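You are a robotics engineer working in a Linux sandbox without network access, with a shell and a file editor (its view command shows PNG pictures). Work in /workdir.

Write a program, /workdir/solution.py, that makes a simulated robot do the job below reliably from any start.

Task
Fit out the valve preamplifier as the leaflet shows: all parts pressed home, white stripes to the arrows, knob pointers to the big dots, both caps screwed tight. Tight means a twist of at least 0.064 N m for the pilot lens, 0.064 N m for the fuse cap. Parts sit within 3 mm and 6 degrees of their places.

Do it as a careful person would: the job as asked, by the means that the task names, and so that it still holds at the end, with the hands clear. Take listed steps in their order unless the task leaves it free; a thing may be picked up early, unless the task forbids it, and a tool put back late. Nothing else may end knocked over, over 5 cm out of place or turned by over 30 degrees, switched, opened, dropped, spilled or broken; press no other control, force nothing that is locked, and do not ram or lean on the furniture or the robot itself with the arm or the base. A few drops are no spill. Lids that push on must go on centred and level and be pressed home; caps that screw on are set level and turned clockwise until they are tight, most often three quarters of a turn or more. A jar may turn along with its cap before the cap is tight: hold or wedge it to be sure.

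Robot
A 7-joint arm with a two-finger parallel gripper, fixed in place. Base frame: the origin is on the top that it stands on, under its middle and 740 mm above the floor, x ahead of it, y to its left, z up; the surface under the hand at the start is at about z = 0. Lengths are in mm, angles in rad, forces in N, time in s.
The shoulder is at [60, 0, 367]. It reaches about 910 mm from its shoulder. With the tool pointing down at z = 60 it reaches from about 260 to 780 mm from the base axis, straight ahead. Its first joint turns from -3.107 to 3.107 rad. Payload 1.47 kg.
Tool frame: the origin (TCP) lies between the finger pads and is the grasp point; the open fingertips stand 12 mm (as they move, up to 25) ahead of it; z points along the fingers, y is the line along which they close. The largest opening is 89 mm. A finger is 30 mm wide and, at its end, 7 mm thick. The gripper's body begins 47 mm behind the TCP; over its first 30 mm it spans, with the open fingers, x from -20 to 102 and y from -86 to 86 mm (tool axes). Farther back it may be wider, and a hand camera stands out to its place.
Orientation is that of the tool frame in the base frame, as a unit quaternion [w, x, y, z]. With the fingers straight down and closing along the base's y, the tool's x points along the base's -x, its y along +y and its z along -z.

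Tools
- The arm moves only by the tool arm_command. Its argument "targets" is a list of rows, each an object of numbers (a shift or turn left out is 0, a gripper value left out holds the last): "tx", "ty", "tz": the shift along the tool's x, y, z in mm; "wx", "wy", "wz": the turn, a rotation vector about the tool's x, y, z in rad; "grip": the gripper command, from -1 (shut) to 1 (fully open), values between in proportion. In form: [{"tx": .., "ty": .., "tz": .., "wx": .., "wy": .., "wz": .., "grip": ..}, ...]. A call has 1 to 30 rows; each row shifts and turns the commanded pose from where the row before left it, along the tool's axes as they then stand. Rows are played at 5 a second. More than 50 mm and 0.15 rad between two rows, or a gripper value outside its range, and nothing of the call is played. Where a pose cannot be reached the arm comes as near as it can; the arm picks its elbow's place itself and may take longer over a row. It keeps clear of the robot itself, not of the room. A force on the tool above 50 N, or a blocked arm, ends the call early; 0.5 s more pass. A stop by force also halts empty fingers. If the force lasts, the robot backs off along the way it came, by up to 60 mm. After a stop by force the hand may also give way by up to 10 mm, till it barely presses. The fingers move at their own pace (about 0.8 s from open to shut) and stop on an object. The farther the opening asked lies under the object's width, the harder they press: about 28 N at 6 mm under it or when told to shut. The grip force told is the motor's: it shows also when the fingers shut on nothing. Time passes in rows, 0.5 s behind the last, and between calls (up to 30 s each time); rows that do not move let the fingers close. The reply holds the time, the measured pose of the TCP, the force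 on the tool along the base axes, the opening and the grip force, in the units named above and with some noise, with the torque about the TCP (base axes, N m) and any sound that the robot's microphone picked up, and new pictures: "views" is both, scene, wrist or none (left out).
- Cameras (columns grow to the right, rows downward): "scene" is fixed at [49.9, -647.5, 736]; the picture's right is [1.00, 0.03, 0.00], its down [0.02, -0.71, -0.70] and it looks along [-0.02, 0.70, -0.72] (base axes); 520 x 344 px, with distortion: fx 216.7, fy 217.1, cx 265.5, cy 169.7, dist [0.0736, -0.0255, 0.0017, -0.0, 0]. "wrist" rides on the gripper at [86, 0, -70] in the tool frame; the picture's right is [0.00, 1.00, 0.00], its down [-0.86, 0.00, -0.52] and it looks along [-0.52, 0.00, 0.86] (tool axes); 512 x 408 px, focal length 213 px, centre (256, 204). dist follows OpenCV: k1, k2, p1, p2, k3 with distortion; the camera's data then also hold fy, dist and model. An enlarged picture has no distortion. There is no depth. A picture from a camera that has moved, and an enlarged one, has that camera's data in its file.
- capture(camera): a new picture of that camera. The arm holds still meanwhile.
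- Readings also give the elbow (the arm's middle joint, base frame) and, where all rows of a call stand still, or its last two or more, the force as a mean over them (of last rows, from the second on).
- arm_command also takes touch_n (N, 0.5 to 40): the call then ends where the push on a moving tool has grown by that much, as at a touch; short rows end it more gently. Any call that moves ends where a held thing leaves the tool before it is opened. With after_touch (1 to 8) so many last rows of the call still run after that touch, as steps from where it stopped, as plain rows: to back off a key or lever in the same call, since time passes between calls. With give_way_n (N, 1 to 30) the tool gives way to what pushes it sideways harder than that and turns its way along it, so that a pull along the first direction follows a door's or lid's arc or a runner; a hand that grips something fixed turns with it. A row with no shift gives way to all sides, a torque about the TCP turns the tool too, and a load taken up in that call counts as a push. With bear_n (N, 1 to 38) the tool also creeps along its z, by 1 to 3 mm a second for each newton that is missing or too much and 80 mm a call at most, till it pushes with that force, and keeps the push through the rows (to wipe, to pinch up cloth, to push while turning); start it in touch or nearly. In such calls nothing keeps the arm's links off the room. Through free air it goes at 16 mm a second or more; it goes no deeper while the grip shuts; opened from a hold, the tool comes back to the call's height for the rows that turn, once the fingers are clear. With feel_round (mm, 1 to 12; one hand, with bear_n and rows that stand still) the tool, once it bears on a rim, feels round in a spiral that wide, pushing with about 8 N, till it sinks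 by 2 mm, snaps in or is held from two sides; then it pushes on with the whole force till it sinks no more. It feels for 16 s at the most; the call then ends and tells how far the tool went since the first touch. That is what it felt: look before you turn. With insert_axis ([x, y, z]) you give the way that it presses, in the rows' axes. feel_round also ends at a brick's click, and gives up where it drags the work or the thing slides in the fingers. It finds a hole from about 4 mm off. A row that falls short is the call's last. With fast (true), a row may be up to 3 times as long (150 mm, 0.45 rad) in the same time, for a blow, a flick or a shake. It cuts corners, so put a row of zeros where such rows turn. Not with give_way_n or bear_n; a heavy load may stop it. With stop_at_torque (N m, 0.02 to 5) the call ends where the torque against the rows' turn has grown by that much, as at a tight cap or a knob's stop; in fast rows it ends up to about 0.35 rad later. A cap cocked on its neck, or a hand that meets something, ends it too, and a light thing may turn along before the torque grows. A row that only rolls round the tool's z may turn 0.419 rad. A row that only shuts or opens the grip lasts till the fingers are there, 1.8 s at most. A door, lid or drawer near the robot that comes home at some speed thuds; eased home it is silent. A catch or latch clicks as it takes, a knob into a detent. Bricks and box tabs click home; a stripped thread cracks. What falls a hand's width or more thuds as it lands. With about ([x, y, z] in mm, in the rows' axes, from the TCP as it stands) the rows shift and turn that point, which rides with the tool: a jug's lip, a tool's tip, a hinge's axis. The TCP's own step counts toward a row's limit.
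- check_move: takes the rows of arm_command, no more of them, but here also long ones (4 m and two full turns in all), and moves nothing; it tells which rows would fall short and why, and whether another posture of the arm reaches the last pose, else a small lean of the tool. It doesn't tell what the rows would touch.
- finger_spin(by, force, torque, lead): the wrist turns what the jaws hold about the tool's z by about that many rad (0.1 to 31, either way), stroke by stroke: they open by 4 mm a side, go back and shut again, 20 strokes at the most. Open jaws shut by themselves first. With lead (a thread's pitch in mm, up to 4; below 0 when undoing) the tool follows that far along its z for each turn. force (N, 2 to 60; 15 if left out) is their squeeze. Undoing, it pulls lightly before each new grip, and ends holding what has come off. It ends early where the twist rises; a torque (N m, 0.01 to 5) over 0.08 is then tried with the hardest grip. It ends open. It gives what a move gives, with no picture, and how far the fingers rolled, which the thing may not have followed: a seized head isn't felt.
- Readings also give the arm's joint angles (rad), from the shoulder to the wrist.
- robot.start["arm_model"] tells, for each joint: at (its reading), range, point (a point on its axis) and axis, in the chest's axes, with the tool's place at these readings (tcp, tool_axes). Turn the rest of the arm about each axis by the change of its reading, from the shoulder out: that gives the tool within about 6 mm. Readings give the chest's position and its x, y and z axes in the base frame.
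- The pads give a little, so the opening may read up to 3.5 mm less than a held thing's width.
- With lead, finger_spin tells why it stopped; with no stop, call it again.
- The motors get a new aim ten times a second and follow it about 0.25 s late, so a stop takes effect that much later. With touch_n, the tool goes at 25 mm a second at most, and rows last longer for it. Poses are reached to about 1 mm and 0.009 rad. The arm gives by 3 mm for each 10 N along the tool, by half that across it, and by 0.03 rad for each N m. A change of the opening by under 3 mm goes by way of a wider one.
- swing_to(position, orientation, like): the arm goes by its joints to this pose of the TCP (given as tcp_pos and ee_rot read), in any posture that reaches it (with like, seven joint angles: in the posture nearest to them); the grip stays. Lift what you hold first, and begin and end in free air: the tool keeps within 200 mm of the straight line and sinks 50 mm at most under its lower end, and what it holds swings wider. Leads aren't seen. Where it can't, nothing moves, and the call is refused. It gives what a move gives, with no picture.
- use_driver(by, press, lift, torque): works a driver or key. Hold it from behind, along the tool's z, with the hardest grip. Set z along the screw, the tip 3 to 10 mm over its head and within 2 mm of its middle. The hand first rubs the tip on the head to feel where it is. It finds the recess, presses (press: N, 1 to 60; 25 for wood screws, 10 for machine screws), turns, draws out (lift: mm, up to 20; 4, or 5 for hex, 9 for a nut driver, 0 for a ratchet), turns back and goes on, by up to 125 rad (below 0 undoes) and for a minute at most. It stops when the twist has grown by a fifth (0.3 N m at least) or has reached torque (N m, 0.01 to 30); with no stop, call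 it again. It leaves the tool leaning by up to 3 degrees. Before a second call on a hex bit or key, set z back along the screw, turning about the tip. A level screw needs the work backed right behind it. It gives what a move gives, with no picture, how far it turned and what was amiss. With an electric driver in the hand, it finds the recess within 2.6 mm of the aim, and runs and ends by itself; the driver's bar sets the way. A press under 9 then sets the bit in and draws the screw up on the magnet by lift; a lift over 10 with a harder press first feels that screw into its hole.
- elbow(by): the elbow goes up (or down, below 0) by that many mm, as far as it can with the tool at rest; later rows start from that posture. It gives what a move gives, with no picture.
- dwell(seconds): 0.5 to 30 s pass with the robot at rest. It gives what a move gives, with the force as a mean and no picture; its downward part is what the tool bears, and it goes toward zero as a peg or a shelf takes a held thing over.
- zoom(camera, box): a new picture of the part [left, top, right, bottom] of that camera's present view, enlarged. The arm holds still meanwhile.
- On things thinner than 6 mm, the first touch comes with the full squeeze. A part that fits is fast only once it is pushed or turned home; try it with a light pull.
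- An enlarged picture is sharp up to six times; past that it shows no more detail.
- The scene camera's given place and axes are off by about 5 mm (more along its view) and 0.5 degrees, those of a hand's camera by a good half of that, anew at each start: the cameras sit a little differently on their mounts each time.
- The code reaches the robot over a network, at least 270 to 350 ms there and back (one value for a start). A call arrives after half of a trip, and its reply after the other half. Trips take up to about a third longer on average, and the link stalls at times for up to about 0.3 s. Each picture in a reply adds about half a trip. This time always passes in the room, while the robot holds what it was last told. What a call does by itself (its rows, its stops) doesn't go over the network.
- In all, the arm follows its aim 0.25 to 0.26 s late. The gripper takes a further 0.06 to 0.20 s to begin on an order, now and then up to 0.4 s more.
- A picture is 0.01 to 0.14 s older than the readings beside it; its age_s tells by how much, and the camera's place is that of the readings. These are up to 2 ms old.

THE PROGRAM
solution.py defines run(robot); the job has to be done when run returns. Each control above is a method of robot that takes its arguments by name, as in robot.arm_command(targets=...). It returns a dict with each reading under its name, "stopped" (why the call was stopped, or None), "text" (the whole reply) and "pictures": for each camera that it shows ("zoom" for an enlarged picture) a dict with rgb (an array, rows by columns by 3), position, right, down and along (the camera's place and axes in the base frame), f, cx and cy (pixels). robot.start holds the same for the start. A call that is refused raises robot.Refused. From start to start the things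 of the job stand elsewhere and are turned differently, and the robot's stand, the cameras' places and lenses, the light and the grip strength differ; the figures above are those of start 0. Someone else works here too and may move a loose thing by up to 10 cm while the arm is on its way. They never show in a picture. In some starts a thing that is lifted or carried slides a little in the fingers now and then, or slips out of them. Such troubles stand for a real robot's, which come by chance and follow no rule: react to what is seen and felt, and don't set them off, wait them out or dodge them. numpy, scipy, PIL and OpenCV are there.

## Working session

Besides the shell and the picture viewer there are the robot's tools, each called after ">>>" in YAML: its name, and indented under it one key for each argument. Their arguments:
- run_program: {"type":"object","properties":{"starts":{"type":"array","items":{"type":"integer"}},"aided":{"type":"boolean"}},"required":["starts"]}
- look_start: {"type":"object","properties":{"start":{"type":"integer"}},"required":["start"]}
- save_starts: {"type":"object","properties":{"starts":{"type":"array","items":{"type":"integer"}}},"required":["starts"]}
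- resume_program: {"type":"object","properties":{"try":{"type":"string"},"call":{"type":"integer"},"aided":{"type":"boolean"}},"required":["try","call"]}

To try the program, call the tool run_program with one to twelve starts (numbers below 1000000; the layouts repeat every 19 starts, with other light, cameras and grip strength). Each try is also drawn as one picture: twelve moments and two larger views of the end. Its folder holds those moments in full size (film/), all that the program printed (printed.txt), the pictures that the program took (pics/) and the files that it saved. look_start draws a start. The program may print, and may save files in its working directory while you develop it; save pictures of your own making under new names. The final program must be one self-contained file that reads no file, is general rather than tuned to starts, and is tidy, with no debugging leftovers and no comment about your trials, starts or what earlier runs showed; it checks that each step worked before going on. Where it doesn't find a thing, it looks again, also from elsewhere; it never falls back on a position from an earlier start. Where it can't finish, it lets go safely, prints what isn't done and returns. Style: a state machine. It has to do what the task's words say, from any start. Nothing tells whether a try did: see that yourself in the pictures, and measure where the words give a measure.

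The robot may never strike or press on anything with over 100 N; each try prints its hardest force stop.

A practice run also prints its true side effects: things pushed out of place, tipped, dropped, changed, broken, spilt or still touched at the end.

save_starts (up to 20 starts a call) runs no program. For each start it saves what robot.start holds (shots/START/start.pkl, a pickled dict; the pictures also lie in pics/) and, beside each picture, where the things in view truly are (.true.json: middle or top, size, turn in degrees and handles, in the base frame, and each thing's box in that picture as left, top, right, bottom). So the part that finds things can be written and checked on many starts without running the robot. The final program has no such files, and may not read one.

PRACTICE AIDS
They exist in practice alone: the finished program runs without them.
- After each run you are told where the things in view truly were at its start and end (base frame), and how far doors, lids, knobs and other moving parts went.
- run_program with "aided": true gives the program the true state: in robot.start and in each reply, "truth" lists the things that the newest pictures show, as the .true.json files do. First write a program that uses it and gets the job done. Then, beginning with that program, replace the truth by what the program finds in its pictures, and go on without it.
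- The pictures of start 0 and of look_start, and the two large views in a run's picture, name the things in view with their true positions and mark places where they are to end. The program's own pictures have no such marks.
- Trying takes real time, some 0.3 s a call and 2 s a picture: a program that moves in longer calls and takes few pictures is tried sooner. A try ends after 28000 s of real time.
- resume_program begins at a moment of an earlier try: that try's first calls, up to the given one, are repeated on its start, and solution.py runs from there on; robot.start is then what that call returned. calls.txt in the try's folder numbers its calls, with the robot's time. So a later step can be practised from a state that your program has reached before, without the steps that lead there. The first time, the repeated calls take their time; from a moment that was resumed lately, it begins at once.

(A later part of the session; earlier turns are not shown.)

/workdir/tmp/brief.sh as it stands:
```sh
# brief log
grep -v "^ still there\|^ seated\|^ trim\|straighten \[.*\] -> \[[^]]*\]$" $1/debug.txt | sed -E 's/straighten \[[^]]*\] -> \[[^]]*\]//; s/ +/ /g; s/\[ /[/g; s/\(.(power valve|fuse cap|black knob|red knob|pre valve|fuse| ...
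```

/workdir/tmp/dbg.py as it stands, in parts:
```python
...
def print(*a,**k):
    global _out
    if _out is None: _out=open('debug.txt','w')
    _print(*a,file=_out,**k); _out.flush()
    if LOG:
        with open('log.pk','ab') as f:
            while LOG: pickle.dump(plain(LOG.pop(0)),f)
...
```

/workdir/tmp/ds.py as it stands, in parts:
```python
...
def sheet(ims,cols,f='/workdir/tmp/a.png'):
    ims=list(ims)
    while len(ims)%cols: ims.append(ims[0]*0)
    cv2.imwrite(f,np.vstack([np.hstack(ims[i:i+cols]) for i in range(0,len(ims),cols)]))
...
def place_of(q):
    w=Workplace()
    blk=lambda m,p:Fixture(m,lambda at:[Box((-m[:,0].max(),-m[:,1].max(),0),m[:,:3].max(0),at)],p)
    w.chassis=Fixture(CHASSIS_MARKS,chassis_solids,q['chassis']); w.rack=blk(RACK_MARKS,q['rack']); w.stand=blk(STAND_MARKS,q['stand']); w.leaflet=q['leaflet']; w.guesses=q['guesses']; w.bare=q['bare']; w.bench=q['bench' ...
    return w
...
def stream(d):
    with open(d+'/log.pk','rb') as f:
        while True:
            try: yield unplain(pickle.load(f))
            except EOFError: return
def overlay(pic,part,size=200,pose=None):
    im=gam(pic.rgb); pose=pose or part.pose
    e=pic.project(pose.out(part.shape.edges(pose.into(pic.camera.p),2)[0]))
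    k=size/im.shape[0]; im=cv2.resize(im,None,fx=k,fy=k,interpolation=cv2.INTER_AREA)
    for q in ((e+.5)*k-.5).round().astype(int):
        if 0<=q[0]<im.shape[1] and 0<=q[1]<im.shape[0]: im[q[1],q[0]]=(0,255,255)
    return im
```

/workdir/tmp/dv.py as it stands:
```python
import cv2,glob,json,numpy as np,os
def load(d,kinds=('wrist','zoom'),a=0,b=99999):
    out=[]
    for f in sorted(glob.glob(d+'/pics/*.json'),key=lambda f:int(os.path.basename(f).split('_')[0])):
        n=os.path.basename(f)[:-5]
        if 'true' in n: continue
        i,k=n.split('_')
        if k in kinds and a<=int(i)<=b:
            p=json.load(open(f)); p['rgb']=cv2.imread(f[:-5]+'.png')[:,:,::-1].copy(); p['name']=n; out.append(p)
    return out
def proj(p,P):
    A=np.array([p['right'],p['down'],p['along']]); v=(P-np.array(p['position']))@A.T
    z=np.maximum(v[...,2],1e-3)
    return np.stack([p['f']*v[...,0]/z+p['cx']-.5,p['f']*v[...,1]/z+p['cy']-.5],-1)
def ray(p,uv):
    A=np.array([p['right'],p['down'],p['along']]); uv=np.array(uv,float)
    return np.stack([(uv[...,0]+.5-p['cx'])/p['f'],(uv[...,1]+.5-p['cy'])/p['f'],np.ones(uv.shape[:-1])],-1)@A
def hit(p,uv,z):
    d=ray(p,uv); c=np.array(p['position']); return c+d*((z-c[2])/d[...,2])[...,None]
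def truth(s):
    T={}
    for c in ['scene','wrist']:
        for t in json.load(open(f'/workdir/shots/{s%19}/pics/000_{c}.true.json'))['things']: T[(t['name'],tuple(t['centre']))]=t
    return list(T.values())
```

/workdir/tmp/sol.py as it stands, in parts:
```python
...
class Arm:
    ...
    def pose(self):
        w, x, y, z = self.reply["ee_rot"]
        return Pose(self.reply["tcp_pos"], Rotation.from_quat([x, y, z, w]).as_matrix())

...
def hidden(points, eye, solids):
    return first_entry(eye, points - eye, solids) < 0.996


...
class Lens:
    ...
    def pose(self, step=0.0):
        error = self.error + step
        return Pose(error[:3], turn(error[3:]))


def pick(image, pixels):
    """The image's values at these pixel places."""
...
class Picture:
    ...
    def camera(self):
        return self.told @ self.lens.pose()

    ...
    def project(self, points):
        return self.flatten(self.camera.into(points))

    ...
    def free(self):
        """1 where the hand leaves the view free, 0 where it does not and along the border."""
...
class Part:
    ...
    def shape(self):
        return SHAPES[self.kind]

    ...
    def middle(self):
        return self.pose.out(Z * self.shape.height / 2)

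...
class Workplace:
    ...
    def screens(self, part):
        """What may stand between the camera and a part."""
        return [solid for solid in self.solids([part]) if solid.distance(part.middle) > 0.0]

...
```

```bash
cd /workdir; sh tmp/brief.sh runs/027_start101 170 | head -120
```

```text
calibrated ['0.93'] [208.2 288.9 -0. ] [-0.4 -1.7 -4.4 -3.9 3.4 1.9]
calibrated ['0.93'] [208.1 288.9 -0. ] [-0.8 -2.4 -4.5 -5.6 4. 2.8]
survey [208.1 288.9 -0. ] -3.4 19 [-0.798 -2.364 -4.538 -0.006 0.004 0.003]
early []
 push -2.5 [185. 172. 65.] [1. 20. 0.] [0.29 0.07 0.96]
 pushed [-3.7 10.1 0.5] [2.8 -23.4 6. ] None
 pushed [-3.7 15.9 -0.1] [-4. -29.8 10.1] None
 pushed [-3.2 16.3 -0.5] [0. -0.1 0.3] stopped in row 2: the force on the tool passed its limit at 50 N (the readings are from after the stop); the commanded pose is now 
 found again False [0.4 1.4 -0. ] 0.6
 lack 10.4 (15.977078023345516, 0.00975133635750528)
 push 0.2 [388. 215. 49.] [-13. 1. -0.] [-0. -0. 1.]
 pushed [-6.1 0.3 -0.2] [10.6 1.3 -3.8] None
 pushed [-9.4 -1. 0.4] [17.8 -2.3 -6.6] None
 pushed [-11.5 -1.4 0.6] [20.5 -7.6 -3.2] None
 pushed [-11.5 -1.4 0.6] [20.5 -7.6 -3.2] None
 found again False [1.9 -0.4 -0. ] 0.6
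 lack 8.2 (16.15429086654453, 0.025592761814453475)
 push 0.4 [28. 405. 48.] [13. -1. 0.] [-0.01 0.3 0.96]
 pushed [6.6 -1. 0.1] [-9.3 0.3 2.3] None
 pushed [6.5 -0.9 -0.1] [-16.6 -0.3 -0.6] None
 pushed [10.4 0.7 0.5] [-23.8 3.9 -5. ] None
 pushed [14.6 1.4 1.2] [-20.4 6.4 -1.9] None
 pushed [14.6 1.4 1.2] [-20.4 6.4 -1.9] None
 found again False [0.3 0.3 0. ] 0.5
 lack 5.7 (16.128599837382048, 0.04444546015433998)
 push 1.0 [398. 275. 48.] [-13. 1. -0.] [0.29 -0.02 0.96]
 pushed [-6.5 1. 1.1] [10.8 1.4 -4.3] None
 pushed [-6.6 0.9 1.1] [19.3 0.7 -5.5] None
 pushed [-12. -0.5 2.2] [19.5 -1.8 -4.9] None
 pushed [-12. -0.5 2.2] [19.5 -1.8 -4.9] None
 found again False [2.6 -0.9 -0. ] 0.3
 lack 4.4 (15.777127099516655, 0.05430362086530538)
 no push among 0
== bass knob t 320
 identify red knob [399. -55. 10.] 0.61: [red knob:0.56/0.64, red knob:0.55/0.65, lens:0.23/0.24, black knob:0.17/0.63, fuse cap:0.14/0.29]
 study red knob [398.8 -54.9 10.2] [0. 0. 1.] mark 0.42 views 2 TRUE[0.2 -0.1 -0.2] tilt 0/0 yaw -1.0
 plan 0.2 seat slant 0 gap 7.0 w 22
 take miss [-0.5 0.7 -1.3] width 21.6 force [-0.9 -0.3 1.8] 28.0
DROP red knob [424. 40. 229.]
carry: dropped
 recover [424. 40. 229.] [0.4 -0.2 -0.6] 66.7 None [-0.159, 0.019, 0.494, 2.332, -0.447, 1.138, 2.101] TRUE[-54.6 -17.4 -203.4] tilt 0/28
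 seek red knob [424. 40. 20.] 200 [([366, 14, 10], 0.48), ([415, 220, 10], 0.43), ([370, 15, 10], 0.43), ([418, 218, 10], 0.4)]
== bass knob t 377
 identify red knob [415. 220. 10.] 0.56: [red knob:0.60/0.59, red knob:0.60/0.65, lens:0.31/0.28, black knob:0.15/0.67, fuse cap:0.15/0.32]
 study red knob [415.8 219.6 10.3] [-0. -0. 1.] mark 0.68 views 2 TRUE[0.2 0.4 -0.3] tilt 0/0 yaw -2.0
 plan 0.3 seat slant 0 gap 7.0 w 22
 take miss [0.1 -0.5 -0.4] width 22.0 force [0.6 0.2 0. ] 27.5
 fixture 0.92 [0.2 0.1 -0. ] in hand: 0.79/0.79 [1. 0. 0.] share 0.54 moved [0.2 0. 0.3] 0.0 mark 0.0 0.00 TRUE[-0.1 -0.2 -0.6] tilt 0/0 yaw -1.8
 pressed [0.7 0.7 -0.4] [0.4 -1.3 2.7]
 push 1.1 [393. 273. 48.] [-13. 1. -0.] [0.3 -0.02 0.96]
 pushed [-6.5 1. 1.2] [9.9 -1.7 -3.8] None
 pushed [-6.6 1.1 1.3] [18.8 -1. -9.1] None
 pushed [-10.9 0.1 2.3] [19.7 -1.5 -5. ] None
 pushed [-10.9 -0. 2.3] [23. -6.6 1. ] None
 pushed [-10.9 -0. 2.3] [23. -6.6 1. ] None
 found again False [3.6 -0.7 0. ] 0.0
 lack 3.5 (16.972816958164792, 0.05934853140888033)
 push 1.2 [388. 272. 48.] [-13. 2. -0.] [0.3 -0.02 0.96]
 pushed [-6.7 0.4 1.6] [9.6 -0.6 -3.3] None
 pushed [-7. 0.2 1.9] [19.5 1.2 -7.1] None
 pushed [-9.8 0.2 2.3] [21. -3.2 -2. ] None
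 pushed [-11.4 0.6 2.2] [24.5 -5.9 1.8] None
 pushed [-11.4 0.6 2.2] [24.5 -5.9 1.8] None
 found again False [3.1 -0.5 0. ] 0.1
 lack 2.5 (19.605849575640388, 0.06325118544133972)
 no push among 0
== bulb t 546
 identify bulb [343. -71. 14.] 0.34: [bulb:0.29/0.51, bulb:0.29/0.56]
 study bulb [343.8 -70.5 14. ] [-0. 0. 1.] mark 1.00 views 2 TRUE[23.2 84.5 -4. ] tilt 0/0
 plan 1.3 [508. -215. 0.] slant 15 gap 7.0 w 11.0
 take miss [-0.2 -0.2 -0.4] width 10.8 force [-0.1 0.1 0.1] 28.4
DROP bulb [490. -174. 115.]
carry: dropped
 recover [490. -174. 115.] [0.6 -0.5 0.2] 65.8 stopped in row 3: the arm was blocked (hand on something outside); the commanded pose is now the measured one [-0.258, 0.89
 seek bulb [490. -174. 20.] 200 [([463, -176, 5], 0.21), ([461, -176, 4], 0.11), ([479, -66, 14], 0.1), ([470, -172, 14], 0.07)]
== bulb t 620
 identify bulb [463. -176. 5.] 0.21: [fuse:0.23/0.35, bulb:0.26/0.43, bulb:0.26/0.55, bulb:0.26/0.39, bulb:0.24/0.40]
 study bulb [462.6 -175.2 5.3] [0.93 0.3 0.21] mark 1.00 views 2 TRUE[17.4 110.2 4.7] tilt 0/78
 plan 4.4 [520. -207. 7.] slant 75 gap 7.0 w 11.0
 take miss [-0.4 0.6 -1.8] width 11.0 force [0.2 -0.8 -0.7] 27.6
 in hand: 0.57/0.54 [-1. -1. -0.05] share 0.77 moved [0.1 -0. 0.1] 0.1 mark 0.0 0.00 TRUE[-26.7 149.7 -17.8] tilt 0/90
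== bulb t 675
 identify bulb [509. -215. 7.] 0.26: [bulb:0.37/0.73, bulb:0.37/0.73, bulb:0.36/0.70, fuse:0.18/0.14, bulb:0.20/0.33]
 study bulb [510.5 -214.1 5.7] [-0.84 -0.54 0.08] mark 1.00 views 2 TRUE[-30.5 149.1 4.3] tilt 0/86
 plan 2.8 [412. -215. 0.] slant 30 gap 7.0 w 11.0
 take miss [0.3 0.9 -0.9] width 11.1 force [0.1 1.1 2.8] 28.0
 in hand: 0.58/0.58 [-1. 0. 0.] share 0.50 moved [-0.2 0. -0.2] 0.0 mark 0.0 0.00 TRUE[68.5 149.6 -24.4] tilt 0/0
== bulb t 724
 identify bulb [412. -215. 14.] 0.37: [bulb:0.29/0.58, bulb:0.29/0.59, fuse:0.09/0.23, fuse:0.09/0.32, bulb:0.12/0.31]
 study bulb [413.3 -214.4 14. ] [-0. -0. 1.] mark 1.00 views 2 TRUE[66.7 149.4 -4. ] tilt 0/0
 plan 1.2 [508. -215. 0.] slant 0 gap 7.0 w 11.0
 take miss [-0.5 -0.5 -0. ] width 11.0 force [0.3 -1.3 -0.2] 27.6
 in hand: 0.66/0.66 [-1. 0. 0.] share 0.48 moved [-0.1 -0. -0.1] 0.1 mark 0.0 0.00 TRUE[-27.7 150.8 -24.9] tilt 0/0
== fuse t 779
 identify fuse [188. 120. 16.] 0.27: [fuse:0.31/0.73, fuse:0.21/0.73]
 study fuse [188.2 119.6 16. ] [-0. 0. 1.] mark 1.00 views 2 TRUE[0.8 0.4 -0. ] tilt 0/0
 plan 0.6 seat slant 15 gap 7.0 w 6
 identify fuse [188. 120. 16.] 0.31: [fuse:0.32/0.82, fuse:0.24/0.79, bulb:0.13/0.20]
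 study fuse [188.3 119.7 15.9] [0. 0. 1.] mark 1.00 views 2 TRUE[0.7 0.3 0.1] tilt 0/0
 plan 0.6 seat slant 15 gap 7.0 w 6
 identify fuse [188. 120. 16.] 0.32: [fuse:0.30/0.72, fuse:0.22/0.71, bulb:0.13/0.26]
 study fuse [188.3 119.8 16. ] [0. 0. 1.] mark 1.00 views 2 TRUE[0.7 0.2 -0. ] tilt 0/0
 plan 0.6 seat slant 15 gap 7.0 w 6
 identify fuse [188. 120. 16.] 0.30: [fuse:0.25/0.78, fuse:0.18/0.81]
 study fuse [188.2 119.5 16. ] [0. 0. 1.] mark 1.00 views 2 TRUE[0.8 0.5 0. ] tilt 0/0
 plan 0.6 seat slant 15 gap 7.0 w 6
 identify fuse [188. 120. 16.] 0.25: [fuse:0.30/0.71, fuse:0.21/0.71, bulb:0.12/0.25]
 study fuse [188.6 119.8 16. ] [-0. 0. 1.] mark 1.00 views 2 TRUE[0.4 0.2 -0. ] tilt 0/0
 plan 0.6 seat slant 15 gap 7.0 w 6
 identify fuse [189. 120. 16.] 0.30: [fuse:0.30/0.74, fuse:0.21/0.76, bulb:0.13/0.19]
 study fuse [188.4 119.8 16. ] [-0. 0. 1.] mark 1.00 views 2 TRUE[0.6 0.2 0. ] tilt 0/0
 plan 0.6 seat slant 15 gap 7.0 w 6
 identify fuse [188. 120. 16.] 0.30: [fuse:0.29/0.73, fuse:0.20/0.77, bulb:0.12/0.20, power valve:0.10/0.18]
 study fuse [188.4 119.8 16. ] [0. 0. 1.] mark 1.00 views 2 TRUE[0.6 0.2 0. ] tilt 0/0
 plan 0.6 seat slant 15 gap 7.0 w 6
 identify fuse [188. 120. 16.] 0.29: [fuse:0.31/0.74, fuse:0.22/0.76, bulb:0.12/0.17, power valve:0.10/0.10]
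 study fuse [188.7 119.7 16. ] [0. 0. 1.] mark 1.00 views 2 TRUE[0.3 0.3 0. ] tilt 0/0
 plan 0.6 seat slant 15 gap 7.0 w 6
 identify fuse [189. 120. 16.] 0.31: [fuse:0.30/0.79, fuse:0.22/0.81, bulb:0.16/0.22]
 study fuse [188.6 119.6 16. ] [0. 0. 1.] mark 1.00 views 2 TRUE[0.4 0.4 0. ] tilt 0/0
```

```bash
cd /workdir; grep -n "still there" runs/027_start101/debug.txt | tail -14 | cut -c1-200; tail -5 runs/027_start101/debug.txt | cut -c1-250; cat tmp/ds.py; cat tmp/x2.py
```

```text
185: still there: share 0.00 moved [0. 0. 0.] mark 0.0 1.00
189: still there: share 0.00 moved [0. 0. 0.] mark 0.0 1.00
193: still there: share 0.00 moved [0. 0. 0.] mark 0.0 1.00
197: still there: share 0.00 moved [0. 0. 0.] mark 0.0 1.00
201: still there: share 0.00 moved [0. 0. 0.] mark 0.0 1.00
205: still there: share 0.00 moved [0. 0. 0.] mark 0.0 1.00
209: still there: share 0.00 moved [0. 0. 0.] mark 0.0 1.00
213: still there: share 0.00 moved [0. 0. 0.] mark 0.0 1.00
218: still there: share 0.00 moved [0. 0. 0.] mark 0.0 1.00
222: still there: share 0.00 moved [0. 0. 0.] mark 0.0 1.00
226: still there: share 0.00 moved [0. 0. 0.] mark 0.0 1.00
230: still there: share 0.00 moved [0. 0. 0.] mark 0.0 1.00
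234: still there: share 0.00 moved [0. 0. 0.] mark 0.0 1.00
238: still there: share 0.00 moved [0. 0. 0.] mark 0.0 1.00
 identify fuse [188. 120.  16.] 0.29: [('fuse', '0.29', '0.76'), ('fuse', '0.20', '0.77'), ('bulb', '0.12', '0.24')]
 study fuse [188.5 119.6  15.9] [0. 0. 1.] mark 1.00 views 2 TRUE[0.5 0.4 0.1] tilt 0/0
 plan 0.6 seat slant 15 gap 7.0 w 6
 still there: share 0.00 moved [0. 0. 0.] mark 0.0 1.00
Not done: bulb, fuse, pilot lens, fuse cap
import sys; sys.path.insert(0,'/workdir/tmp')
from dv import load, truth
from sol import *
import pickle,glob,time,os
np.set_printoptions(precision=2,suppress=True,legacy='1.25',linewidth=200)
def rundir(s): return glob.glob(f'/workdir/runs/01[34]_start{s}')[0]
def survey(s,cal=True):
    L=Lens(); f=f'/workdir/tmp/cal{s}.pk'
    if cal and os.path.exists(f): d=pickle.load(open(f,'rb')); L.error=d['error']; L.bench_tint=d.get('table_tint',d.get('bench_tint'))
    return [Picture(p,L,88.8) for p in load(rundir(s),('zoom',))]
def things(s):
    T={}
    for t in truth(s)+pickle.load(open(rundir(s)+'/truth.pk','rb')): T[(t['name'],tuple(np.round(np.array(t['centre'])/1)))]=t
    out=[]
    for t in T.values():
        if not any(o['name']==t['name'] and norm(np.subtract(o['centre'],t['centre']))<8 for o in out): out.append(t)
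    return out
def chassis_true(s):
    t=[t for t in things(s) if 'chassis' in t['name']][0]; return upright([*t['centre'][:2],0],t['yaw']*DEG)
def gam(i,g=.6): return np.ascontiguousarray((255*(i[:,:,::-1]/255.)**g).astype(np.uint8))
NAMES={'tall glass valve':['power valve'],'rectifier glass valve':['rectifier'],'short glass valve':['pre valve'],'valve shield':['shield'],'input transformer':['input transformer'],'output transformer':['output transformer'],'pointer knob':['black knob','red knob'],'pilot bulb':['bulb'],'cartridge fuse':['fuse'],'pilot lens':['lens'],'fuse cap':['fuse cap']}
def crop(part,P,k=0,size=110,scr=(),draw=True):
    m=part.middle; V=[p for p in P if p.inside(p.project(m),15) and not hidden(m,p.camera.p,scr)]
    if not V: return np.zeros((size,size,3),np.uint8)
    V.sort(key=lambda p:-p.scale(m)); p=V[min(k,len(V)-1)]; u=p.project(m); h=p.scale(m)*max(part.shape.height*.65,25); z=size/2/h
    M=np.array([[z,0,size/2-z*u[0]],[0,z,size/2-z*u[1]]]); im=gam(cv2.warpAffine(p.rgb,M,(size,size),flags=cv2.INTER_CUBIC))
    if draw:
        e=p.project(part.pose.out(part.shape.edges(part.pose.into(p.camera.p),3)[0]))@M[:,:2].T+M[:,2]
        for q in e.round().astype(int):
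            if 0<=q[0]<size and 0<=q[1]<size: im[q[1],q[0]]=(0,255,255)
    return im
def label(im,t):
    cv2.putText(im,t,(1,10),0,.36,(0,0,0),3); cv2.putText(im,t,(1,10),0,.36,(255,255,255),1); return im
def sheet(ims,cols,f='/workdir/tmp/a.png'):
    ims=list(ims)
    while len(ims)%cols: ims.append(ims[0]*0)
    cv2.imwrite(f,np.vstack([np.hstack(ims[i:i+cols]) for i in range(0,len(ims),cols)]))
def unplain(o,L=None):
    if isinstance(o,dict):
        if o.get('cls')=='Lens' and L is not None: return L
        d={k:unplain(v,L) for k,v in o.items() if k!='cls'}
        if 'cls' not in o: return d
        x=globals()[o['cls']].__new__(globals()[o['cls']]); x.__dict__.update(d); return x
    if isinstance(o,list): return [unplain(v,L) for v in o]
    return o
def logof(d):
    o=pickle.load(open(d+'/log.pk','rb')); g=unplain(o,unplain(o['lens'])); w=Workplace(); q=g['place']
    blk=lambda m,p:Fixture(m,lambda at:[Box((-m[:,0].max(),-m[:,1].max(),0),m[:,:3].max(0),at)],p)
    w.chassis=Fixture(CHASSIS_MARKS,chassis_solids,q['chassis']); w.rack=blk(RACK_MARKS,q['rack']); w.stand=blk(STAND_MARKS,q['stand']); w.leaflet=q['leaflet']; w.guesses=q['guesses']; w.bare=q['bare']; w.bench=q['bench']; w.chart=Chart(q['chassis'].p,720,4.0)
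    return g,w
def plain(o):
    if isinstance(o,dict): return {k:plain(v) for k,v in o.items()}
    if isinstance(o,(list,tuple)): return [plain(v) for v in o]
    if isinstance(o,(Pose,Part,Picture,Lens)): return dict(plain(o.__dict__),cls=type(o).__name__)
    return o
def place_of(q):
    w=Workplace()
    blk=lambda m,p:Fixture(m,lambda at:[Box((-m[:,0].max(),-m[:,1].max(),0),m[:,:3].max(0),at)],p)
    w.chassis=Fixture(CHASSIS_MARKS,chassis_solids,q['chassis']); w.rack=blk(RACK_MARKS,q['rack']); w.stand=blk(STAND_MARKS,q['stand']); w.leaflet=q['leaflet']; w.guesses=q['guesses']; w.bare=q['bare']; w.bench=q['bench']; w.chart=Chart(q['chassis'].p,720,4.0)
    return w
def cached(s): return place_of(unplain(pickle.load(open(f'/workdir/tmp/world{s}.pk','rb'))))
def stream(d):
    with open(d+'/log.pk','rb') as f:
        while True:
            try: yield unplain(pickle.load(f))
            except EOFError: return
def overlay(pic,part,size=200,pose=None):
    im=gam(pic.rgb); pose=pose or part.pose
    e=pic.project(pose.out(part.shape.edges(pose.into(pic.camera.p),2)[0]))
    k=size/im.shape[0]; im=cv2.resize(im,None,fx=k,fy=k,interpolation=cv2.INTER_AREA)
    for q in ((e+.5)*k-.5).round().astype(int):
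        if 0<=q[0]<im.shape[1] and 0<=q[1]<im.shape[0]: im[q[1],q[0]]=(0,255,255)
    return im

import os
START=int(os.getcwd().split('start')[-1])
LIMIT[:]=[3600,2600]
SMALL=[['gain knob','bulb','fuse','pilot lens','fuse cap'],['bass knob','fuse','bulb','fuse cap','pilot lens']][START%2]
Workplace.open_seats=lambda self:[s for s in SEATS if s not in self.fitted and s.name in SMALL]
hemmed_in_later=lambda place:[]
DROPPED=set(); _carry=Job.on_carry; RNG=np.random.default_rng(START)
def on_carry(self):
    if self.held.kind not in DROPPED:
        DROPPED.add(self.held.kind); arm=self.arm
        goal=self.pilot.hover(self.put_pose.shifted(Z*40),self.pilot.points(),self.pilot.relief())
        route=self.pilot.route(arm.pose,goal,self.pilot.points(),self.pilot.relief())
        if route:
            k=int(RNG.integers(1,max(len(route)-1,2))); arm.follow(route[:k])
            w=unit(vec(*RNG.normal(size=2),0))
            arm.follow([arm.pose.nudged(np.r_[Z*40,0.5*w])])
            rows=arm.rows([arm.pose.shifted(50*unit(vec(*RNG.normal(size=2),0)))],13.0); rows[0]['grip']=0.5
            arm.call('arm_command',targets=rows)
            print('DROP',self.held.kind,arm.pose.p.round())
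            raise Trouble('dropped')
    return _carry(self)
Job.on_carry=on_carry
```

```bash
cd /workdir; sh tmp/brief.sh runs/027_start113 150 | grep -v "^ take miss\|^ fixture\|^ in hand" | head -90
```

```text
calibrated ['0.95'] [416. 163.3 -0. ] [3.2 -0.8 2.6 3.7 2.1 1. ]
calibrated ['0.93'] [416. 163.3 -0. ] [3.4 -0.6 2.6 4.2 1.5 0.8]
survey [416. 163.3 -0. ] -43.9 19 [3.397 -0.649 2.605 0.004 0.002 0.001]
early []
== bass knob t 131
 identify red knob [531. -43. 10.] 0.63: [red knob:0.57/0.55, red knob:0.57/0.56, lens:0.27/0.22, black knob:0.15/0.53]
 study red knob [530.8 -42. 10.2] [-0. 0. 1.] mark 0.82 views 2 TRUE[0.2 -0. -0.2] tilt 0/0 yaw 1.1
 plan 0.1 seat slant 0 gap 7.0 w 22
DROP red knob [444. 46. 178.]
carry: dropped
 recover [444. 46. 178.] [0.2 -0.5 0.3] 66.4 None [-0.319, 0.03, 0.234, 2.529, 0.784, 0.735, -1.302] TRUE[30.2 -9. -95.9] tilt 98/29
 seek red knob [444. 46. 20.] 200 [([393, -137, 10], 0.36), ([393, -139, 10], 0.3), ([351, -47, 10], 0.28), ([476, 45, 66], 0.27)]
== bass knob t 181
 identify red knob [283. -148. 10.] 0.60: [red knob:0.60/0.53, red knob:0.59/0.52, lens:0.25/0.28, black knob:0.15/0.52]
 study red knob [282.6 -148.6 10.3] [-0. 0. 1.] mark 0.86 views 2 TRUE[0.4 -0.4 -0.3] tilt 0/0 yaw -0.4
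 plan 0.3 seat slant 15 gap 7.0 w 22
== bulb t 236
 identify bulb [116. -172. 14.] 0.36: [bulb:0.35/0.53, bulb:0.35/0.54]
 study bulb [116. -172.1 14. ] [0. 0. 1.] mark 1.00 views 2 TRUE[235. 125.1 -4. ] tilt 0/0
 plan 0.9 seat slant 15 gap 7.0 w 11.0
DROP bulb [148. -215. 304.]
carry: dropped
 recover [148. -215. 304.] [-0.2 -1.2 0.1] 67.0 None [-1.567, -0.168, 0.426, 2.309, -0.016, 1.695, 0.391] TRUE[213. 154.9 -269.7] tilt 0/29
 seek bulb [148. -215. 20.] 200 [([20, -148, 6], 0.2), ([289, -215, 14], 0.11), ([292, -219, 5], 0.11), ([296, -217, 14], 0.1)]
== bulb t 293
 identify bulb [20. -148. 6.] 0.20: [fuse:0.19/0.38, bulb:0.24/0.73, bulb:0.23/0.69, bulb:0.22/0.55, bulb:0.21/0.49]
 study bulb [20.1 -148.8 6.3] [0.93 -0.34 0.11] mark 1.00 views 2 TRUE[330.9 101.8 3.7] tilt 0/84
 no plan; take cost inf
 no push among 0
== bulb t 326
 identify bulb [20. -149. 6.] 0.24: [fuse:0.20/0.49, bulb:0.24/0.58, bulb:0.23/0.60, bulb:0.22/0.56, bulb:0.21/0.63]
 study bulb [20.3 -148.7 5.4] [0.92 -0.34 0.17] mark 1.00 views 2 TRUE[330.7 101.7 4.6] tilt 0/80
 no plan; take cost inf
 no push among 0
== bulb t 357
 identify bulb [20. -149. 5.] 0.23: [fuse:0.21/0.45, bulb:0.23/0.62, bulb:0.22/0.60, bulb:0.21/0.63, bulb:0.20/0.60]
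 study bulb [20.2 -148.7 5.9] [0.91 -0.37 0.2 ] mark 1.00 views 2 TRUE[330.8 101.7 4.1] tilt 0/78
 no plan; take cost inf
 no push among 0
== fuse t 390
 identify fuse [256. 58. 16.] 0.26: [fuse:0.24/0.80, fuse:0.16/0.79]
 study fuse [255.4 57.6 16. ] [0. 0. 1.] mark 1.00 views 2 TRUE[0.6 0.4 0. ] tilt 0/0
 plan 0.9 seat slant 15 gap 7.0 w 6
DROP fuse [432. 73. 246.]
carry: dropped
 recover [432. 73. 246.] [0.9 0.2 -0.6] 66.6 None [0.251, -0.154, 0.084, 2.464, -0.356, 0.909, 1.805] TRUE[-13.6 -18.5 -161.9] tilt 90/32
 seek fuse [432. 73. 20.] 200 [([250, 39, 11], 0.32), ([240, 74, 11], 0.31), ([242, 74, 11], 0.31), ([241, 36, 11], 0.3)]
== fuse t 446
 identify fuse [250. 39. 11.] 0.32: [fuse:0.21/0.28, fuse:0.19/0.31, fuse:0.19/0.37, fuse:0.18/0.10]
== fuse t 463
 identify fuse [240. 74. 11.] 0.31: [fuse:0.23/0.21, fuse:0.20/0.27, fuse:0.20/0.25, fuse:0.20/0.30, shield:0.16/0.07]
== fuse t 475
 identify fuse [589. 99. 116.] 0.29: [fuse:0.20/0.24, fuse:0.20/0.24, fuse:0.19/0.32, fuse:0.18/0.36, fuse:0.18/0.32]
== bulb t 489
 identify bulb [20. -149. 6.] 0.23: [bulb:0.28/0.56, bulb:0.28/0.48, bulb:0.27/0.54, fuse:0.19/0.33, bulb:0.24/0.49]
 study bulb [20. -148.7 5.5] [0.92 -0.34 0.19] mark 1.00 views 2 TRUE[331. 101.7 4.5] tilt 0/79
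 no plan; take cost inf
 no push among 0
== bulb t 539
 identify bulb [20. -149. 6.] 0.28: [fuse:0.23/0.45, bulb:0.23/0.55, bulb:0.21/0.56, bulb:0.20/0.46, bulb:0.20/0.47]
 study bulb [20.2 -148.7 6. ] [0.92 -0.37 0.16] mark 1.00 views 2 TRUE[330.8 101.7 4. ] tilt 0/81
 no plan; take cost inf
 no push among 0
== bulb t 578
 identify bulb [20. -149. 6.] 0.23: [fuse:0.20/0.46, bulb:0.22/0.69, bulb:0.21/0.66, bulb:0.21/0.60, bulb:0.21/0.68]
 study bulb [20.3 -148.4 5.1] [0.93 -0.34 0.16] mark 1.00 views 2 TRUE[330.7 101.4 4.9] tilt 0/81
 no plan; take cost inf
 no push among 0
== bulb t 615
 identify bulb [20. -148. 5.] 0.22: [fuse:0.21/0.50, bulb:0.22/0.52, bulb:0.22/0.62, bulb:0.21/0.61, bulb:0.20/0.51]
 study bulb [20.4 -148.8 6.4] [0.92 -0.36 0.14] mark 1.00 views 2 TRUE[330.6 101.8 3.6] tilt 0/82
 no plan; take cost inf
 no push among 0
== fuse t 650
 identify fuse [494. -115. 16.] 0.21: [fuse cap:0.53/0.61, fuse cap:0.48/0.66, black knob:0.37/0.45, black knob:0.36/0.26, fuse cap:0.36/0.45]
 study fuse cap [506.6 -113.1 12. ] [0. -0. 1.] mark 1.00 views 2 
== fuse t 662
 identify fuse [234. 35. 16.] 0.20: [fuse:0.22/0.26]
== fuse t 674
 identify fuse [519. -104. 16.] 0.19: [fuse cap:0.62/0.73, fuse cap:0.51/0.68, black knob:0.40/0.28, black knob:0.39/0.30, fuse:0.16/0.25]
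 study fuse cap [506.6 -112.1 12.1] [0. -0. 1.] mark 1.00 views 2 
== fuse t 684
 identify fuse [492. -110. 16.] 0.18: [fuse cap:0.60/0.62, fuse cap:0.56/0.63, black knob:0.41/0.23, black knob:0.39/0.33, fuse cap:0.34/0.43]
 study fuse cap [506.3 -112.2 12. ] [0. 0. 1.] mark 1.00 views 2 
== bulb t 693
 identify bulb [20. -149. 6.] 0.22: [bulb:0.24/0.58, bulb:0.23/0.51, bulb:0.23/0.54, fuse:0.17/0.20, bulb:0.21/0.54]
 study bulb [19.7 -148.8 6.3] [0.93 -0.35 0.13] mark 1.00 views 2 TRUE[331.3 101.8 3.7] tilt 0/83
 no plan; take cost inf
 no push among 0
== bulb t 735
```

```bash
cd /workdir; cat src/20_vision.py
```

```text
# ------------------------------------------------------------------ pictures

# Each paint's tint and its spread: red and blue against green, and brightness, all as logarithms.
PAINTS = {
    "black": ((0.08, -0.04, -1.3), (0.14, 0.15, 0.75)), "smoke": ((0.09, 0.08, -0.2), (0.08, 0.09, 0.7)),
    "gloss": ((0.12, 0.06, -0.1), (0.11, 0.12, 1.0)), "steel": ((0.02, 0.16, 0.7), (0.12, 0.12, 0.6)),
    "red": ((1.15, -0.15, -0.7), (0.45, 0.22, 1.0)), "pink": ((0.6, 0.06, 0.2), (0.55, 0.16, 0.8)),
    "brown": ((0.47, -0.29, -0.65), (0.16, 0.17, 0.6)), "brass": ((0.16, -0.68, -0.9), (0.12, 0.27, 0.7)),
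    "green": ((-0.52, -0.33, -0.3), (0.24, 0.2, 1.0)), "blue": ((-0.27, 0.55, -0.2), (0.22, 0.2, 1.0)),
    "cream": ((0.04, 0.04, 0.6), (0.13, 0.16, 0.5)), "mirror": ((0.05, -0.08, -0.4), (0.2, 0.2, 0.9)),
    "ebony": ((0.14, -0.06, -1.0), (0.18, 0.2, 0.9)), "wood": ((0.25, -0.3, 0.6), (0.2, 0.22, 0.6)),
    "glass": ((0.2, -0.15, -0.1), (0.3, 0.3, 1.0)),
}
MIRRORS = ("mirror", "glass")


class Lens:
    """How the wrist camera really sits on its mount, and the tint that it gives the bench."""

    def __init__(self):
        self.error = np.zeros(6)
        self.bench_tint = vec(-0.05, -0.25)

    def pose(self, step=0.0):
        error = self.error + step
        return Pose(error[:3], turn(error[3:]))


def pick(image, pixels):
    """The image's values at these pixel places."""
    flat = np.clip(pixels.reshape(-1, 2), -9, 30000).astype(np.float32)
    count = len(flat)
    flat = np.concatenate([flat, np.zeros((1024 - count % 1024, 2), np.float32)]).reshape(-1, 1024, 2)
    values = cv2.remap(image, flat, None, cv2.INTER_LINEAR, borderMode=cv2.BORDER_REPLICATE)
    return values.reshape((-1,) + image.shape[2:])[:count].reshape(pixels.shape[:-1] + image.shape[2:])


def blurred(image, sigma):
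    return cv2.GaussianBlur(image, (0, 0), sigma)


class Picture:
    """One picture of the wrist camera."""

    def __init__(self, data, lens, opening):
        self.rgb = np.ascontiguousarray(data["rgb"])
        self.lens = lens
        axes = np.column_stack([data["right"], data["down"], data["along"]])
        self.told = Pose(data["position"], Rotation.from_matrix(axes).as_matrix())
        self.f = float(data["f"])
        self.middle = vec(data["cx"], data["cy"]) - 0.5
        self.size = vec(*self.rgb.shape[1::-1])
        self.opening = opening

    def reduced(self, point, scale):
        """A copy with at most so many pixels to the mm at this point."""
        share, copied = min(scale / self.scale(point), 1.0), copy(self)
        copied.rgb = cv2.resize(self.rgb, None, fx=share, fy=share, interpolation=cv2.INTER_AREA)
        copied.f, copied.middle, copied.size = self.f * share, (self.middle + 0.5) * share - 0.5, vec(*copied.rgb.shape[1::-1])
        return copied

    @property
    def camera(self):
        return self.told @ self.lens.pose()

    @property
    def matrix(self):
        """Takes a way from the camera to its pixel, in homogeneous form."""
        return np.array([[self.f, 0, self.middle[0]], [0, self.f, self.middle[1]], [0, 0, 1]]) @ self.camera.R.T

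    def flatten(self, local):
        return self.f * local[..., :2] / np.maximum(local[..., 2:], 1e-3) + self.middle

    def project(self, points):
        return self.flatten(self.camera.into(points))

    def normals(self, points, tangents):
        """Where these edge points show, and the edges' normals in the picture."""
        pixels = self.project(points)
        along = unit(self.project(points + 0.05 * tangents) - pixels)
        return pixels, along[..., ::-1] * vec(1, -1)

    def scale(self, points):
        """Pixels to the mm at these points."""
        return self.f / np.maximum(self.camera.into(points)[..., 2], 1.0)

    def inside(self, pixels, margin=1.0):
        return np.all((pixels >= margin) & (pixels <= self.size - 1 - margin), -1)

    def free(self):
        """1 where the hand leaves the view free, 0 where it does not and along the border."""
        mask = np.zeros(self.rgb.shape[:2], np.float32)
        mask[2:-2, 2:-2] = 1
        camera = Pose(LENS_PLACE, LENS_AXES) @ self.lens.pose()
        for solid in finger_solids(self.opening) + [PALM]:
            corners = camera.into(solid.skin(999))
            corners = np.clip(self.flatten(corners[corners[:, 2] > 5]), -9999, 9999)
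            cv2.fillConvexPoly(mask, cv2.convexHull(np.round(corners).astype(np.int32)), 0)
        return mask

    def tones(self, blur=0.8):
        """The picture on a scale on which a step counts alike in light and in shade."""
        return blurred(np.log(self.rgb.astype(np.float32) + 12), blur)

    def edges(self, spread):
        """Sharp edges as vectors of twice their normal's angle, spread over so many pixels."""
        tones = self.tones()
        tones -= blurred(tones, 4)
        dx, dy = (cv2.Sobel(tones, cv2.CV_32F, *order, scale=1 / 8) for order in ((1, 0), (0, 1)))
        thin = cv2.Canny((1000 * dx).astype(np.int16), (1000 * dy).astype(np.int16), 8, 14, L2gradient=True) > 0
        xx, xy, yy = (cv2.transform(product, np.ones((1, 3))) for product in (dx * dx, dx * dy, dy * dy))
        weight = thin * self.free() / (xx + yy + 0.04 ** 2)
        field = blurred(cv2.merge([(xx - yy) * weight, 2 * xy * weight]), spread) * np.float32(2.5 * spread)
        return field / np.maximum(np.hypot(field[..., :1], field[..., 1:]), 1)

    def tints(self):
        """Red and blue against green, counted from the bench's tint, and brightness against the surroundings."""
        red, green, blue = cv2.split(blurred(np.log(self.rgb.astype(np.float32) + 4), 0.7))
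        light = (red + green + blue) / 3
        around = cv2.medianBlur(cv2.resize(40 * light, (64, 51), interpolation=cv2.INTER_AREA).astype(np.uint8), 21)
        around = cv2.resize(around.astype(np.float32) / 40, light.shape[::-1])
        bench_red, bench_blue = self.lens.bench_tint.astype(np.float32)
        return cv2.merge([red - green - bench_red, blue - green - bench_blue, light - around])


def likeness(tints, paint):
    tint, width = np.float32(PAINTS[paint])
    return np.exp(-0.5 * cv2.transform(((tints - tint) / width) ** 2, np.ones((1, 3))))


def strangeness(tints):
    """Near 1 where a tint is not that of the bench, lit or in shade."""
    red, blue, light = cv2.split(tints)
    off = (red / np.where(red < 0, 0.12, 0.06)) ** 2 + (blue / 0.07) ** 2 + (np.maximum(np.abs(light) - 0.8, 0) / 0.3) ** 2
    return (1 - np.exp(-0.5 * off)).astype(np.float32)


def nearest_edges(tones, pixels, normals, reach):
    """How far along its normal each pixel place is from a strong edge, and that edge's strength."""
    steps = np.arange(-np.ceil(reach) - 1, np.ceil(reach) + 1.01, 0.5)
    along = normals[:, ::-1] * vec(-1, 1)
    line = pixels[:, None] + steps[None, :, None] * normals[:, None]
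    profile = sum(pick(tones, line + k * along[:, None]) for k in (-1.5, 0, 1.5)) / 3
    slope = norm(profile[:, 2:] - profile[:, :-2])
    steps = steps[1:-1]
    before, here, after = slope[:, :-2], slope[:, 1:-1], slope[:, 2:]
    peaks = np.where((here >= before) & (here > after), here, 0)
    best = np.argmax(np.sqrt(np.minimum(peaks, 0.25)) * np.exp(-0.5 * (1.5 * steps[1:-1] / reach) ** 2), 1)
    rows = np.arange(len(pixels))
    a, b, c = before[rows, best], here[rows, best], after[rows, best]
    offsets = steps[1:-1][best] + 0.25 * np.clip((a - c) / np.minimum(a - 2 * b + c, -1e-6), -1, 1)
    return offsets, peaks[rows, best]


def fit(edges_of, pose, pictures, slack, reaches, screens=(), mount_too=False):
    """Lays a model's edges on those in the pictures.

    edges_of(eye) gives points and tangents in the model's frame; slack tells how far each of the six
    parts of the pose may be off; reaches, how many mm to search in each round. It gives the pose and
    the share of the edges that met one in a picture. With mount_too, the camera's mount is fitted too.
    """
    start, lens = pose, pictures[0].lens
    slack = np.r_[slack, (8, 8, 8, 0.01, 0.01, 0.01) if mount_too else np.zeros(6)] + 1e-7
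    views = [(picture, picture.tones(), picture.free()) for picture in pictures]
    share = 0.0
    for reach in reaches:
        slopes, misses, weights, widths = [], [], [], []
        for picture, tones, free in views:
            camera = picture.camera
            points, tangents = edges_of(pose.into(camera.p))
            points, tangents = pose.out(points), tangents @ pose.R.T
            pixels, normals = picture.normals(points, tangents)
            seen = (pick(free, pixels) > 0.99) & ~hidden(points, camera.p, screens)
            if seen.sum() < 6:
                continue
            points, pixels, normals = points[seen], pixels[seen], normals[seen]
            scale = np.median(picture.scale(points))
            width = max(reach * scale, 2.0)
            offsets, strengths = nearest_edges(tones, pixels, normals, width)
            local = camera.into(points)
            pull = np.c_[normals, -np.sum(normals * local[:, :2], 1) / local[:, 2]] * picture.f / local[:, 2:]
            push = pull @ camera.R.T
            slopes.append(np.c_[push, np.cross(points - pose.p, push), -pull, -np.cross(local, pull)])
            misses.append(offsets)
            weights.append(strengths ** 2 / (strengths ** 2 + 0.05 ** 2) / (0.5 + (0.3 * scale) ** 2))
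            widths.append(np.c_[np.full(len(offsets), width), strengths])
        if not slopes:
            return pose, 0.0
        slopes, misses, weights, widths = map(np.concatenate, (slopes, misses, weights, widths))
        drift = np.r_[pose.p - start.p, rotvec_of(pose.R @ start.R.T), lens.error if mount_too else np.zeros(6)]
        step = np.zeros(12)
        for _ in range(5):
            trust = 0.1 * weights / (1 + (3 * (misses - slopes @ step) / widths[:, 0]) ** 2) ** 2
            step = np.linalg.solve(slopes.T @ (trust[:, None] * slopes) + np.diag(slack ** -2.0),
                                   slopes.T @ (trust * misses) - drift / slack ** 2)
        pose = pose.nudged(step[:6])
        lens.error = lens.error + step[6:] * mount_too
        share = np.mean((np.abs(misses - slopes @ step) < widths[:, 0] / 2) & (widths[:, 1] > 0.04))
    return pose, share
```

```bash
cd /workdir; cat > tmp/t76.py <<'E'
from ds import *
H=[e for e in stream('runs/027_start101') if e[0]=='hover'][-1]
part,pics=H[1],H[2]
W=[e for e in stream('runs/027_start101') if e[0]=='world'][0]
w=place_of(W[1])
pic=pics[-1]
print(part.middle,pic.camera.p)
for s in w.screens(part):
    if hidden(part.middle[None],pic.camera.p,[s])[0]: print('hidden by',type(s).__name__,s.pose.p,s.bound)
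print(pick(pic.free(),pic.project(part.middle[None])))
ims=[overlay(p,part,300) for p in pics]
h=min(i.shape[1] for i in ims)
sheet([i[:,:h] for i in ims],3)
E
OMP_NUM_THREADS=1 python3 tmp/t76.py
```

```text
[188.55 119.59  15.94] [293.87 154.48 126.63]
hidden by Cylinder [257.91 126.43  43.15] 47.43429666391186
[1.]
```

View /workdir/tmp/a.png

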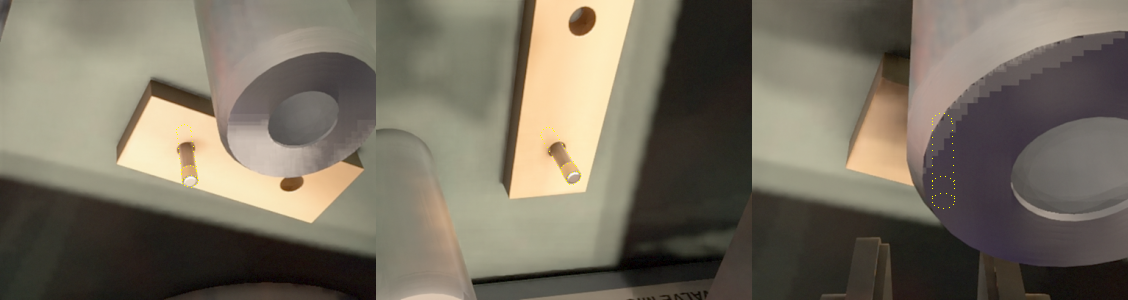

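```bash
cd /workdir; sh tmp/brief.sh runs/027_start113 190 | grep -v "^ identify\|^ no push\|^ no plan\|^== bulb\|study bulb" | tail -n +30 | head -70
```

```text
 recover [432. 73. 246.] [0.9 0.2 -0.6] 66.6 None [0.251, -0.154, 0.084, 2.464, -0.356, 0.909, 1.805] TRUE[-13.6 -18.5 -161.9] tilt 90/32
 seek fuse [432. 73. 20.] 200 [([250, 39, 11], 0.32), ([240, 74, 11], 0.31), ([242, 74, 11], 0.31), ([241, 36, 11], 0.3)]
== fuse t 446
== fuse t 463
== fuse t 475
== fuse t 650
 study fuse cap [506.6 -113.1 12. ] [0. -0. 1.] mark 1.00 views 2 
== fuse t 662
== fuse t 674
 study fuse cap [506.6 -112.1 12.1] [0. -0. 1.] mark 1.00 views 2 
== fuse t 684
 study fuse cap [506.3 -112.2 12. ] [0. 0. 1.] mark 1.00 views 2 
== fuse t 834
== fuse t 845
 study fuse [565.6 134.3 110.7] [-0.72 0.69 -0.03] mark 1.00 views 2 TRUE[-144.6 -92.3 -53.7] tilt 90/92
== fuse t 891
 seek fuse [566. 134. 20.] 130 [([510, 247, 4], 0.25), ([538, 219, 4], 0.24), ([571, 133, 114], 0.22), ([571, 133, 114], 0.22)]
== fuse t 911
== fuse t 1079
== fuse t 1090
== fuse t 1101
== fuse t 1112
== fuse t 1285
== fuse t 1298
== fuse t 1307
 study fuse [653.9 159.9 36. ] [-0. -0. 1.] mark 1.00 views 2 TRUE[-232.9 -117.9 21. ] tilt 90/0
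 neighbour power valve
 study power valve [638.4 160.6 59.3] [-0. 0. 1.] mark 0.40 views 4 TRUE[0.6 -0.6 -0.3] tilt 0/0 yaw -1.0
 plan 1.2 [543. 256. 6.] slant 0 gap 7.0 w 36.8
 take miss [-0.6 0.6 0.4] width 37.1 force [0.3 0.3 -0.2] 21.3
DROP power valve [524. 239. 244.]
carry: dropped
 recover [524. 239. 244.] [0.4 0.7 -0.1] 66.8 None [0.555, 0.073, -0.103, 2.41, -0.483, 0.187, 0.347] TRUE[-20.1 111.8 -193.7] tilt 90/29
 found again False [-0.3 -0.1 -0. ] 0.2
 seek power valve [524. 239. 20.] 200 [([519, 368, 17], 0.3), ([676, 372, 53], 0.17), ([501, 366, 15], 0.12), ([672, 372, 37], 0.11)]
== fuse t 1581
 study fuse [579.2 90. 57. ] [0.65 0.72 -0.24] mark 1.00 views 2 TRUE[-158.2 -48. -0. ] tilt 90/104
== fuse t 1623
 seek fuse [579. 90. 20.] 130 [([547, 214, 19], 0.25), ([549, 213, 19], 0.23), ([559, 202, 19], 0.23), ([566, 195, 20], 0.22)]
== fuse t 1646
== fuse t 1657
== fuse t 1818
== fuse t 1827
== fuse t 1835
== fuse t 1846
 study fuse [518.8 17. -1.3] [0.71 0.7 0.07] mark 1.00 views 2 TRUE[-97.8 25. 58.3] tilt 90/86
 straighten [0.117, -0.337, -0.009, 2.169, 0.002, 1.307, 1.143]Traceback (most recent call last):
 File "solution.py", line 2546, in run
 try: job.run()
 ~~~~~~~^^
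 File "solution.py", line 2127, in run
 state = getattr(self, "on_" + state.name.lower())()
 File "solution.py", line 2237, in on_make_room
 outcome = self.shove(part_pushes(place, part), 12)
 File "solution.py", line 2260, in shove
 pilot.straighten(anyway=True)
 ~~~~~~~~~~~~~~~~^^^^^^^^^^^^^
 File "solution.py", line 1774, in straighten
 arm.swing(joints)
 ~~~~~~~~~^^^^^^^^
 File "solution.py", line 292, in swing
 self.call("swing_to", position=pose.p.tolist(), orientation=[w, x, y, z], like=joints.tolist())
 ~~~~~~~~~^^^^^^^^^^^^^^^^^^^^^^^^^^^^^^^^^^^^^^^^^^^^^^^^^^^^^^^^^^^^^^^^^^^^^^^^^^^^^^^^^^^^^^
 File "solution.py", line 257, in call
 self.reply = getattr(self.robot, control)(**arguments)
 ~~~~~~~~~~~~~~~~~~~~~~~~~~~~^^^^^^^^^^^^^
 File "solution.py", line 2536, in f
 if time.time()-s.t0>LIMIT[0] or s.t>LIMIT[1]: raise RuntimeError('watchdog')
 ^^^^^^^^^^^^^^^^^^^^^^^^^^^^^^
RuntimeError: watchdog
```

```bash
cd /workdir; cp -r src tmp/src_027; cat tmp/t75.py | head -40; cat tmp/dv.py | head -30; ls runs/027_start113/pics | head -8; ls runs/027_start113/pics | wc -l; head -c 600 runs/027_start113/pics/$(ls runs/027_start113/pics | grep json | sed -n 5p); grep -n zoom runs/027_start113/texts.txt | head -5 | cut -c1-200; head -12 runs/027_start113/calls.txt | cut -c1-150
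```

```text
from t72 import *
# true lying fuses: start, middle, yaw
CASES={104:((92,-166,0),-15),106:((204,-63,0),None),95:((187,112,0),108),96:((182,133,0),-18),113:((421,42,54),-105),98:((284,-128,0),0),110:((308,-235,54),-121)}
def after_drop(s,kind):
    d=f'runs/027_start{s}'; T=open(d+'/texts.txt').read().split('\n')
    at=[l for l in open(d+'/debug.txt') if l.startswith('DROP '+kind+' [')][0]; p=np.array(re.findall(r'-?\d+',at),float)
    for l in T:
        m=re.match(r'(\d+) arm_command \S+ \[(\S+), (\S+), (\S+)\] \[.*?\] (\S+)',l)
        if m and norm(np.array(m.groups()[1:4],float)-p)<1.2 and float(m[5])>55: n=int(m[1]); break
    Z_=[int(l.split()[0]) for l in T if ' zoom ' in l and int(l.split()[0])>n]
    return d,p,Z_
if __name__=='__main__':
  ims=[]
  for s,(m,yaw) in CASES.items():
    d,p,Zs=after_drop(s,'fuse'); L=next(e for e in stream(d) if e[0]=='world')[2]
    P=[Picture(q,L,88.8) for q in load(d,('zoom',),Zs[0],Zs[5])]; print(s,Zs[:6],len(P),[round(q.scale(vec(*m)),2) for q in P])
    part=rest('fuse','ly',vec(*m)*vec(1,1,0),((yaw or 0)+90)*DEG); part.pose=part.pose.shifted(Z*m[2])
    ims+=[label(crop(part,[q],size=150,draw=False),str(s)) for q in P[:3]]
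  sheet(ims,6)
import cv2,glob,json,numpy as np,os
def load(d,kinds=('wrist','zoom'),a=0,b=99999):
    out=[]
    for f in sorted(glob.glob(d+'/pics/*.json'),key=lambda f:int(os.path.basename(f).split('_')[0])):
        n=os.path.basename(f)[:-5]
        if 'true' in n: continue
        i,k=n.split('_')
        if k in kinds and a<=int(i)<=b:
            p=json.load(open(f)); p['rgb']=cv2.imread(f[:-5]+'.png')[:,:,::-1].copy(); p['name']=n; out.append(p)
    return out
def proj(p,P):
    A=np.array([p['right'],p['down'],p['along']]); v=(P-np.array(p['position']))@A.T
    z=np.maximum(v[...,2],1e-3)
    return np.stack([p['f']*v[...,0]/z+p['cx']-.5,p['f']*v[...,1]/z+p['cy']-.5],-1)
def ray(p,uv):
    A=np.array([p['right'],p['down'],p['along']]); uv=np.array(uv,float)
    return np.stack([(uv[...,0]+.5-p['cx'])/p['f'],(uv[...,1]+.5-p['cy'])/p['f'],np.ones(uv.shape[:-1])],-1)@A
def hit(p,uv,z):
    d=ray(p,uv); c=np.array(p['position']); return c+d*((z-c[2])/d[...,2])[...,None]
def truth(s):
    T={}
    for c in ['scene','wrist']:
        for t in json.load(open(f'/workdir/shots/{s%19}/pics/000_{c}.true.json'))['things']: T[(t['name'],tuple(t['centre']))]=t
    return list(T.values())
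000_scene.json
000_scene.png
000_wrist.json
000_wrist.png
004_zoom.json
004_zoom.png
006_zoom.json
006_zoom.png
398
{"position": [-53.6, -400.7, 411.0], "right": [0.0705, 0.9827, -0.1713], "down": [0.8631, 0.0259, 0.5043], "along": [0.5, -0.1834, -0.8464], "f": 377.9, "cx": 454.1, "cy": 361.9, "age_s": 0.122}3:3 zoom None None None None None | 1.77 times; it has an f, cx and cy of its own
4:4 zoom None None None None None | 1.77 times; it has an f, cx and cy of its own
6:6 zoom None None None None None | 1.77 times; it has an f, cx and cy of its own
7:7 zoom None None None None None | 1.77 times; it has an f, cx and cy of its own
9:9 zoom None None None None None | 1.77 times; it has an f, cx and cy of its own
1 6.8 s arm_command
2 11.6 s arm_command
3 12.0 s zoom
4 12.5 s zoom
5 14.3 s arm_command
6 14.7 s zoom
7 15.2 s zoom
8 17.1 s arm_command
9 17.4 s zoom
10 18.0 s zoom
11 19.8 s arm_command
12 20.1 s zoom
```

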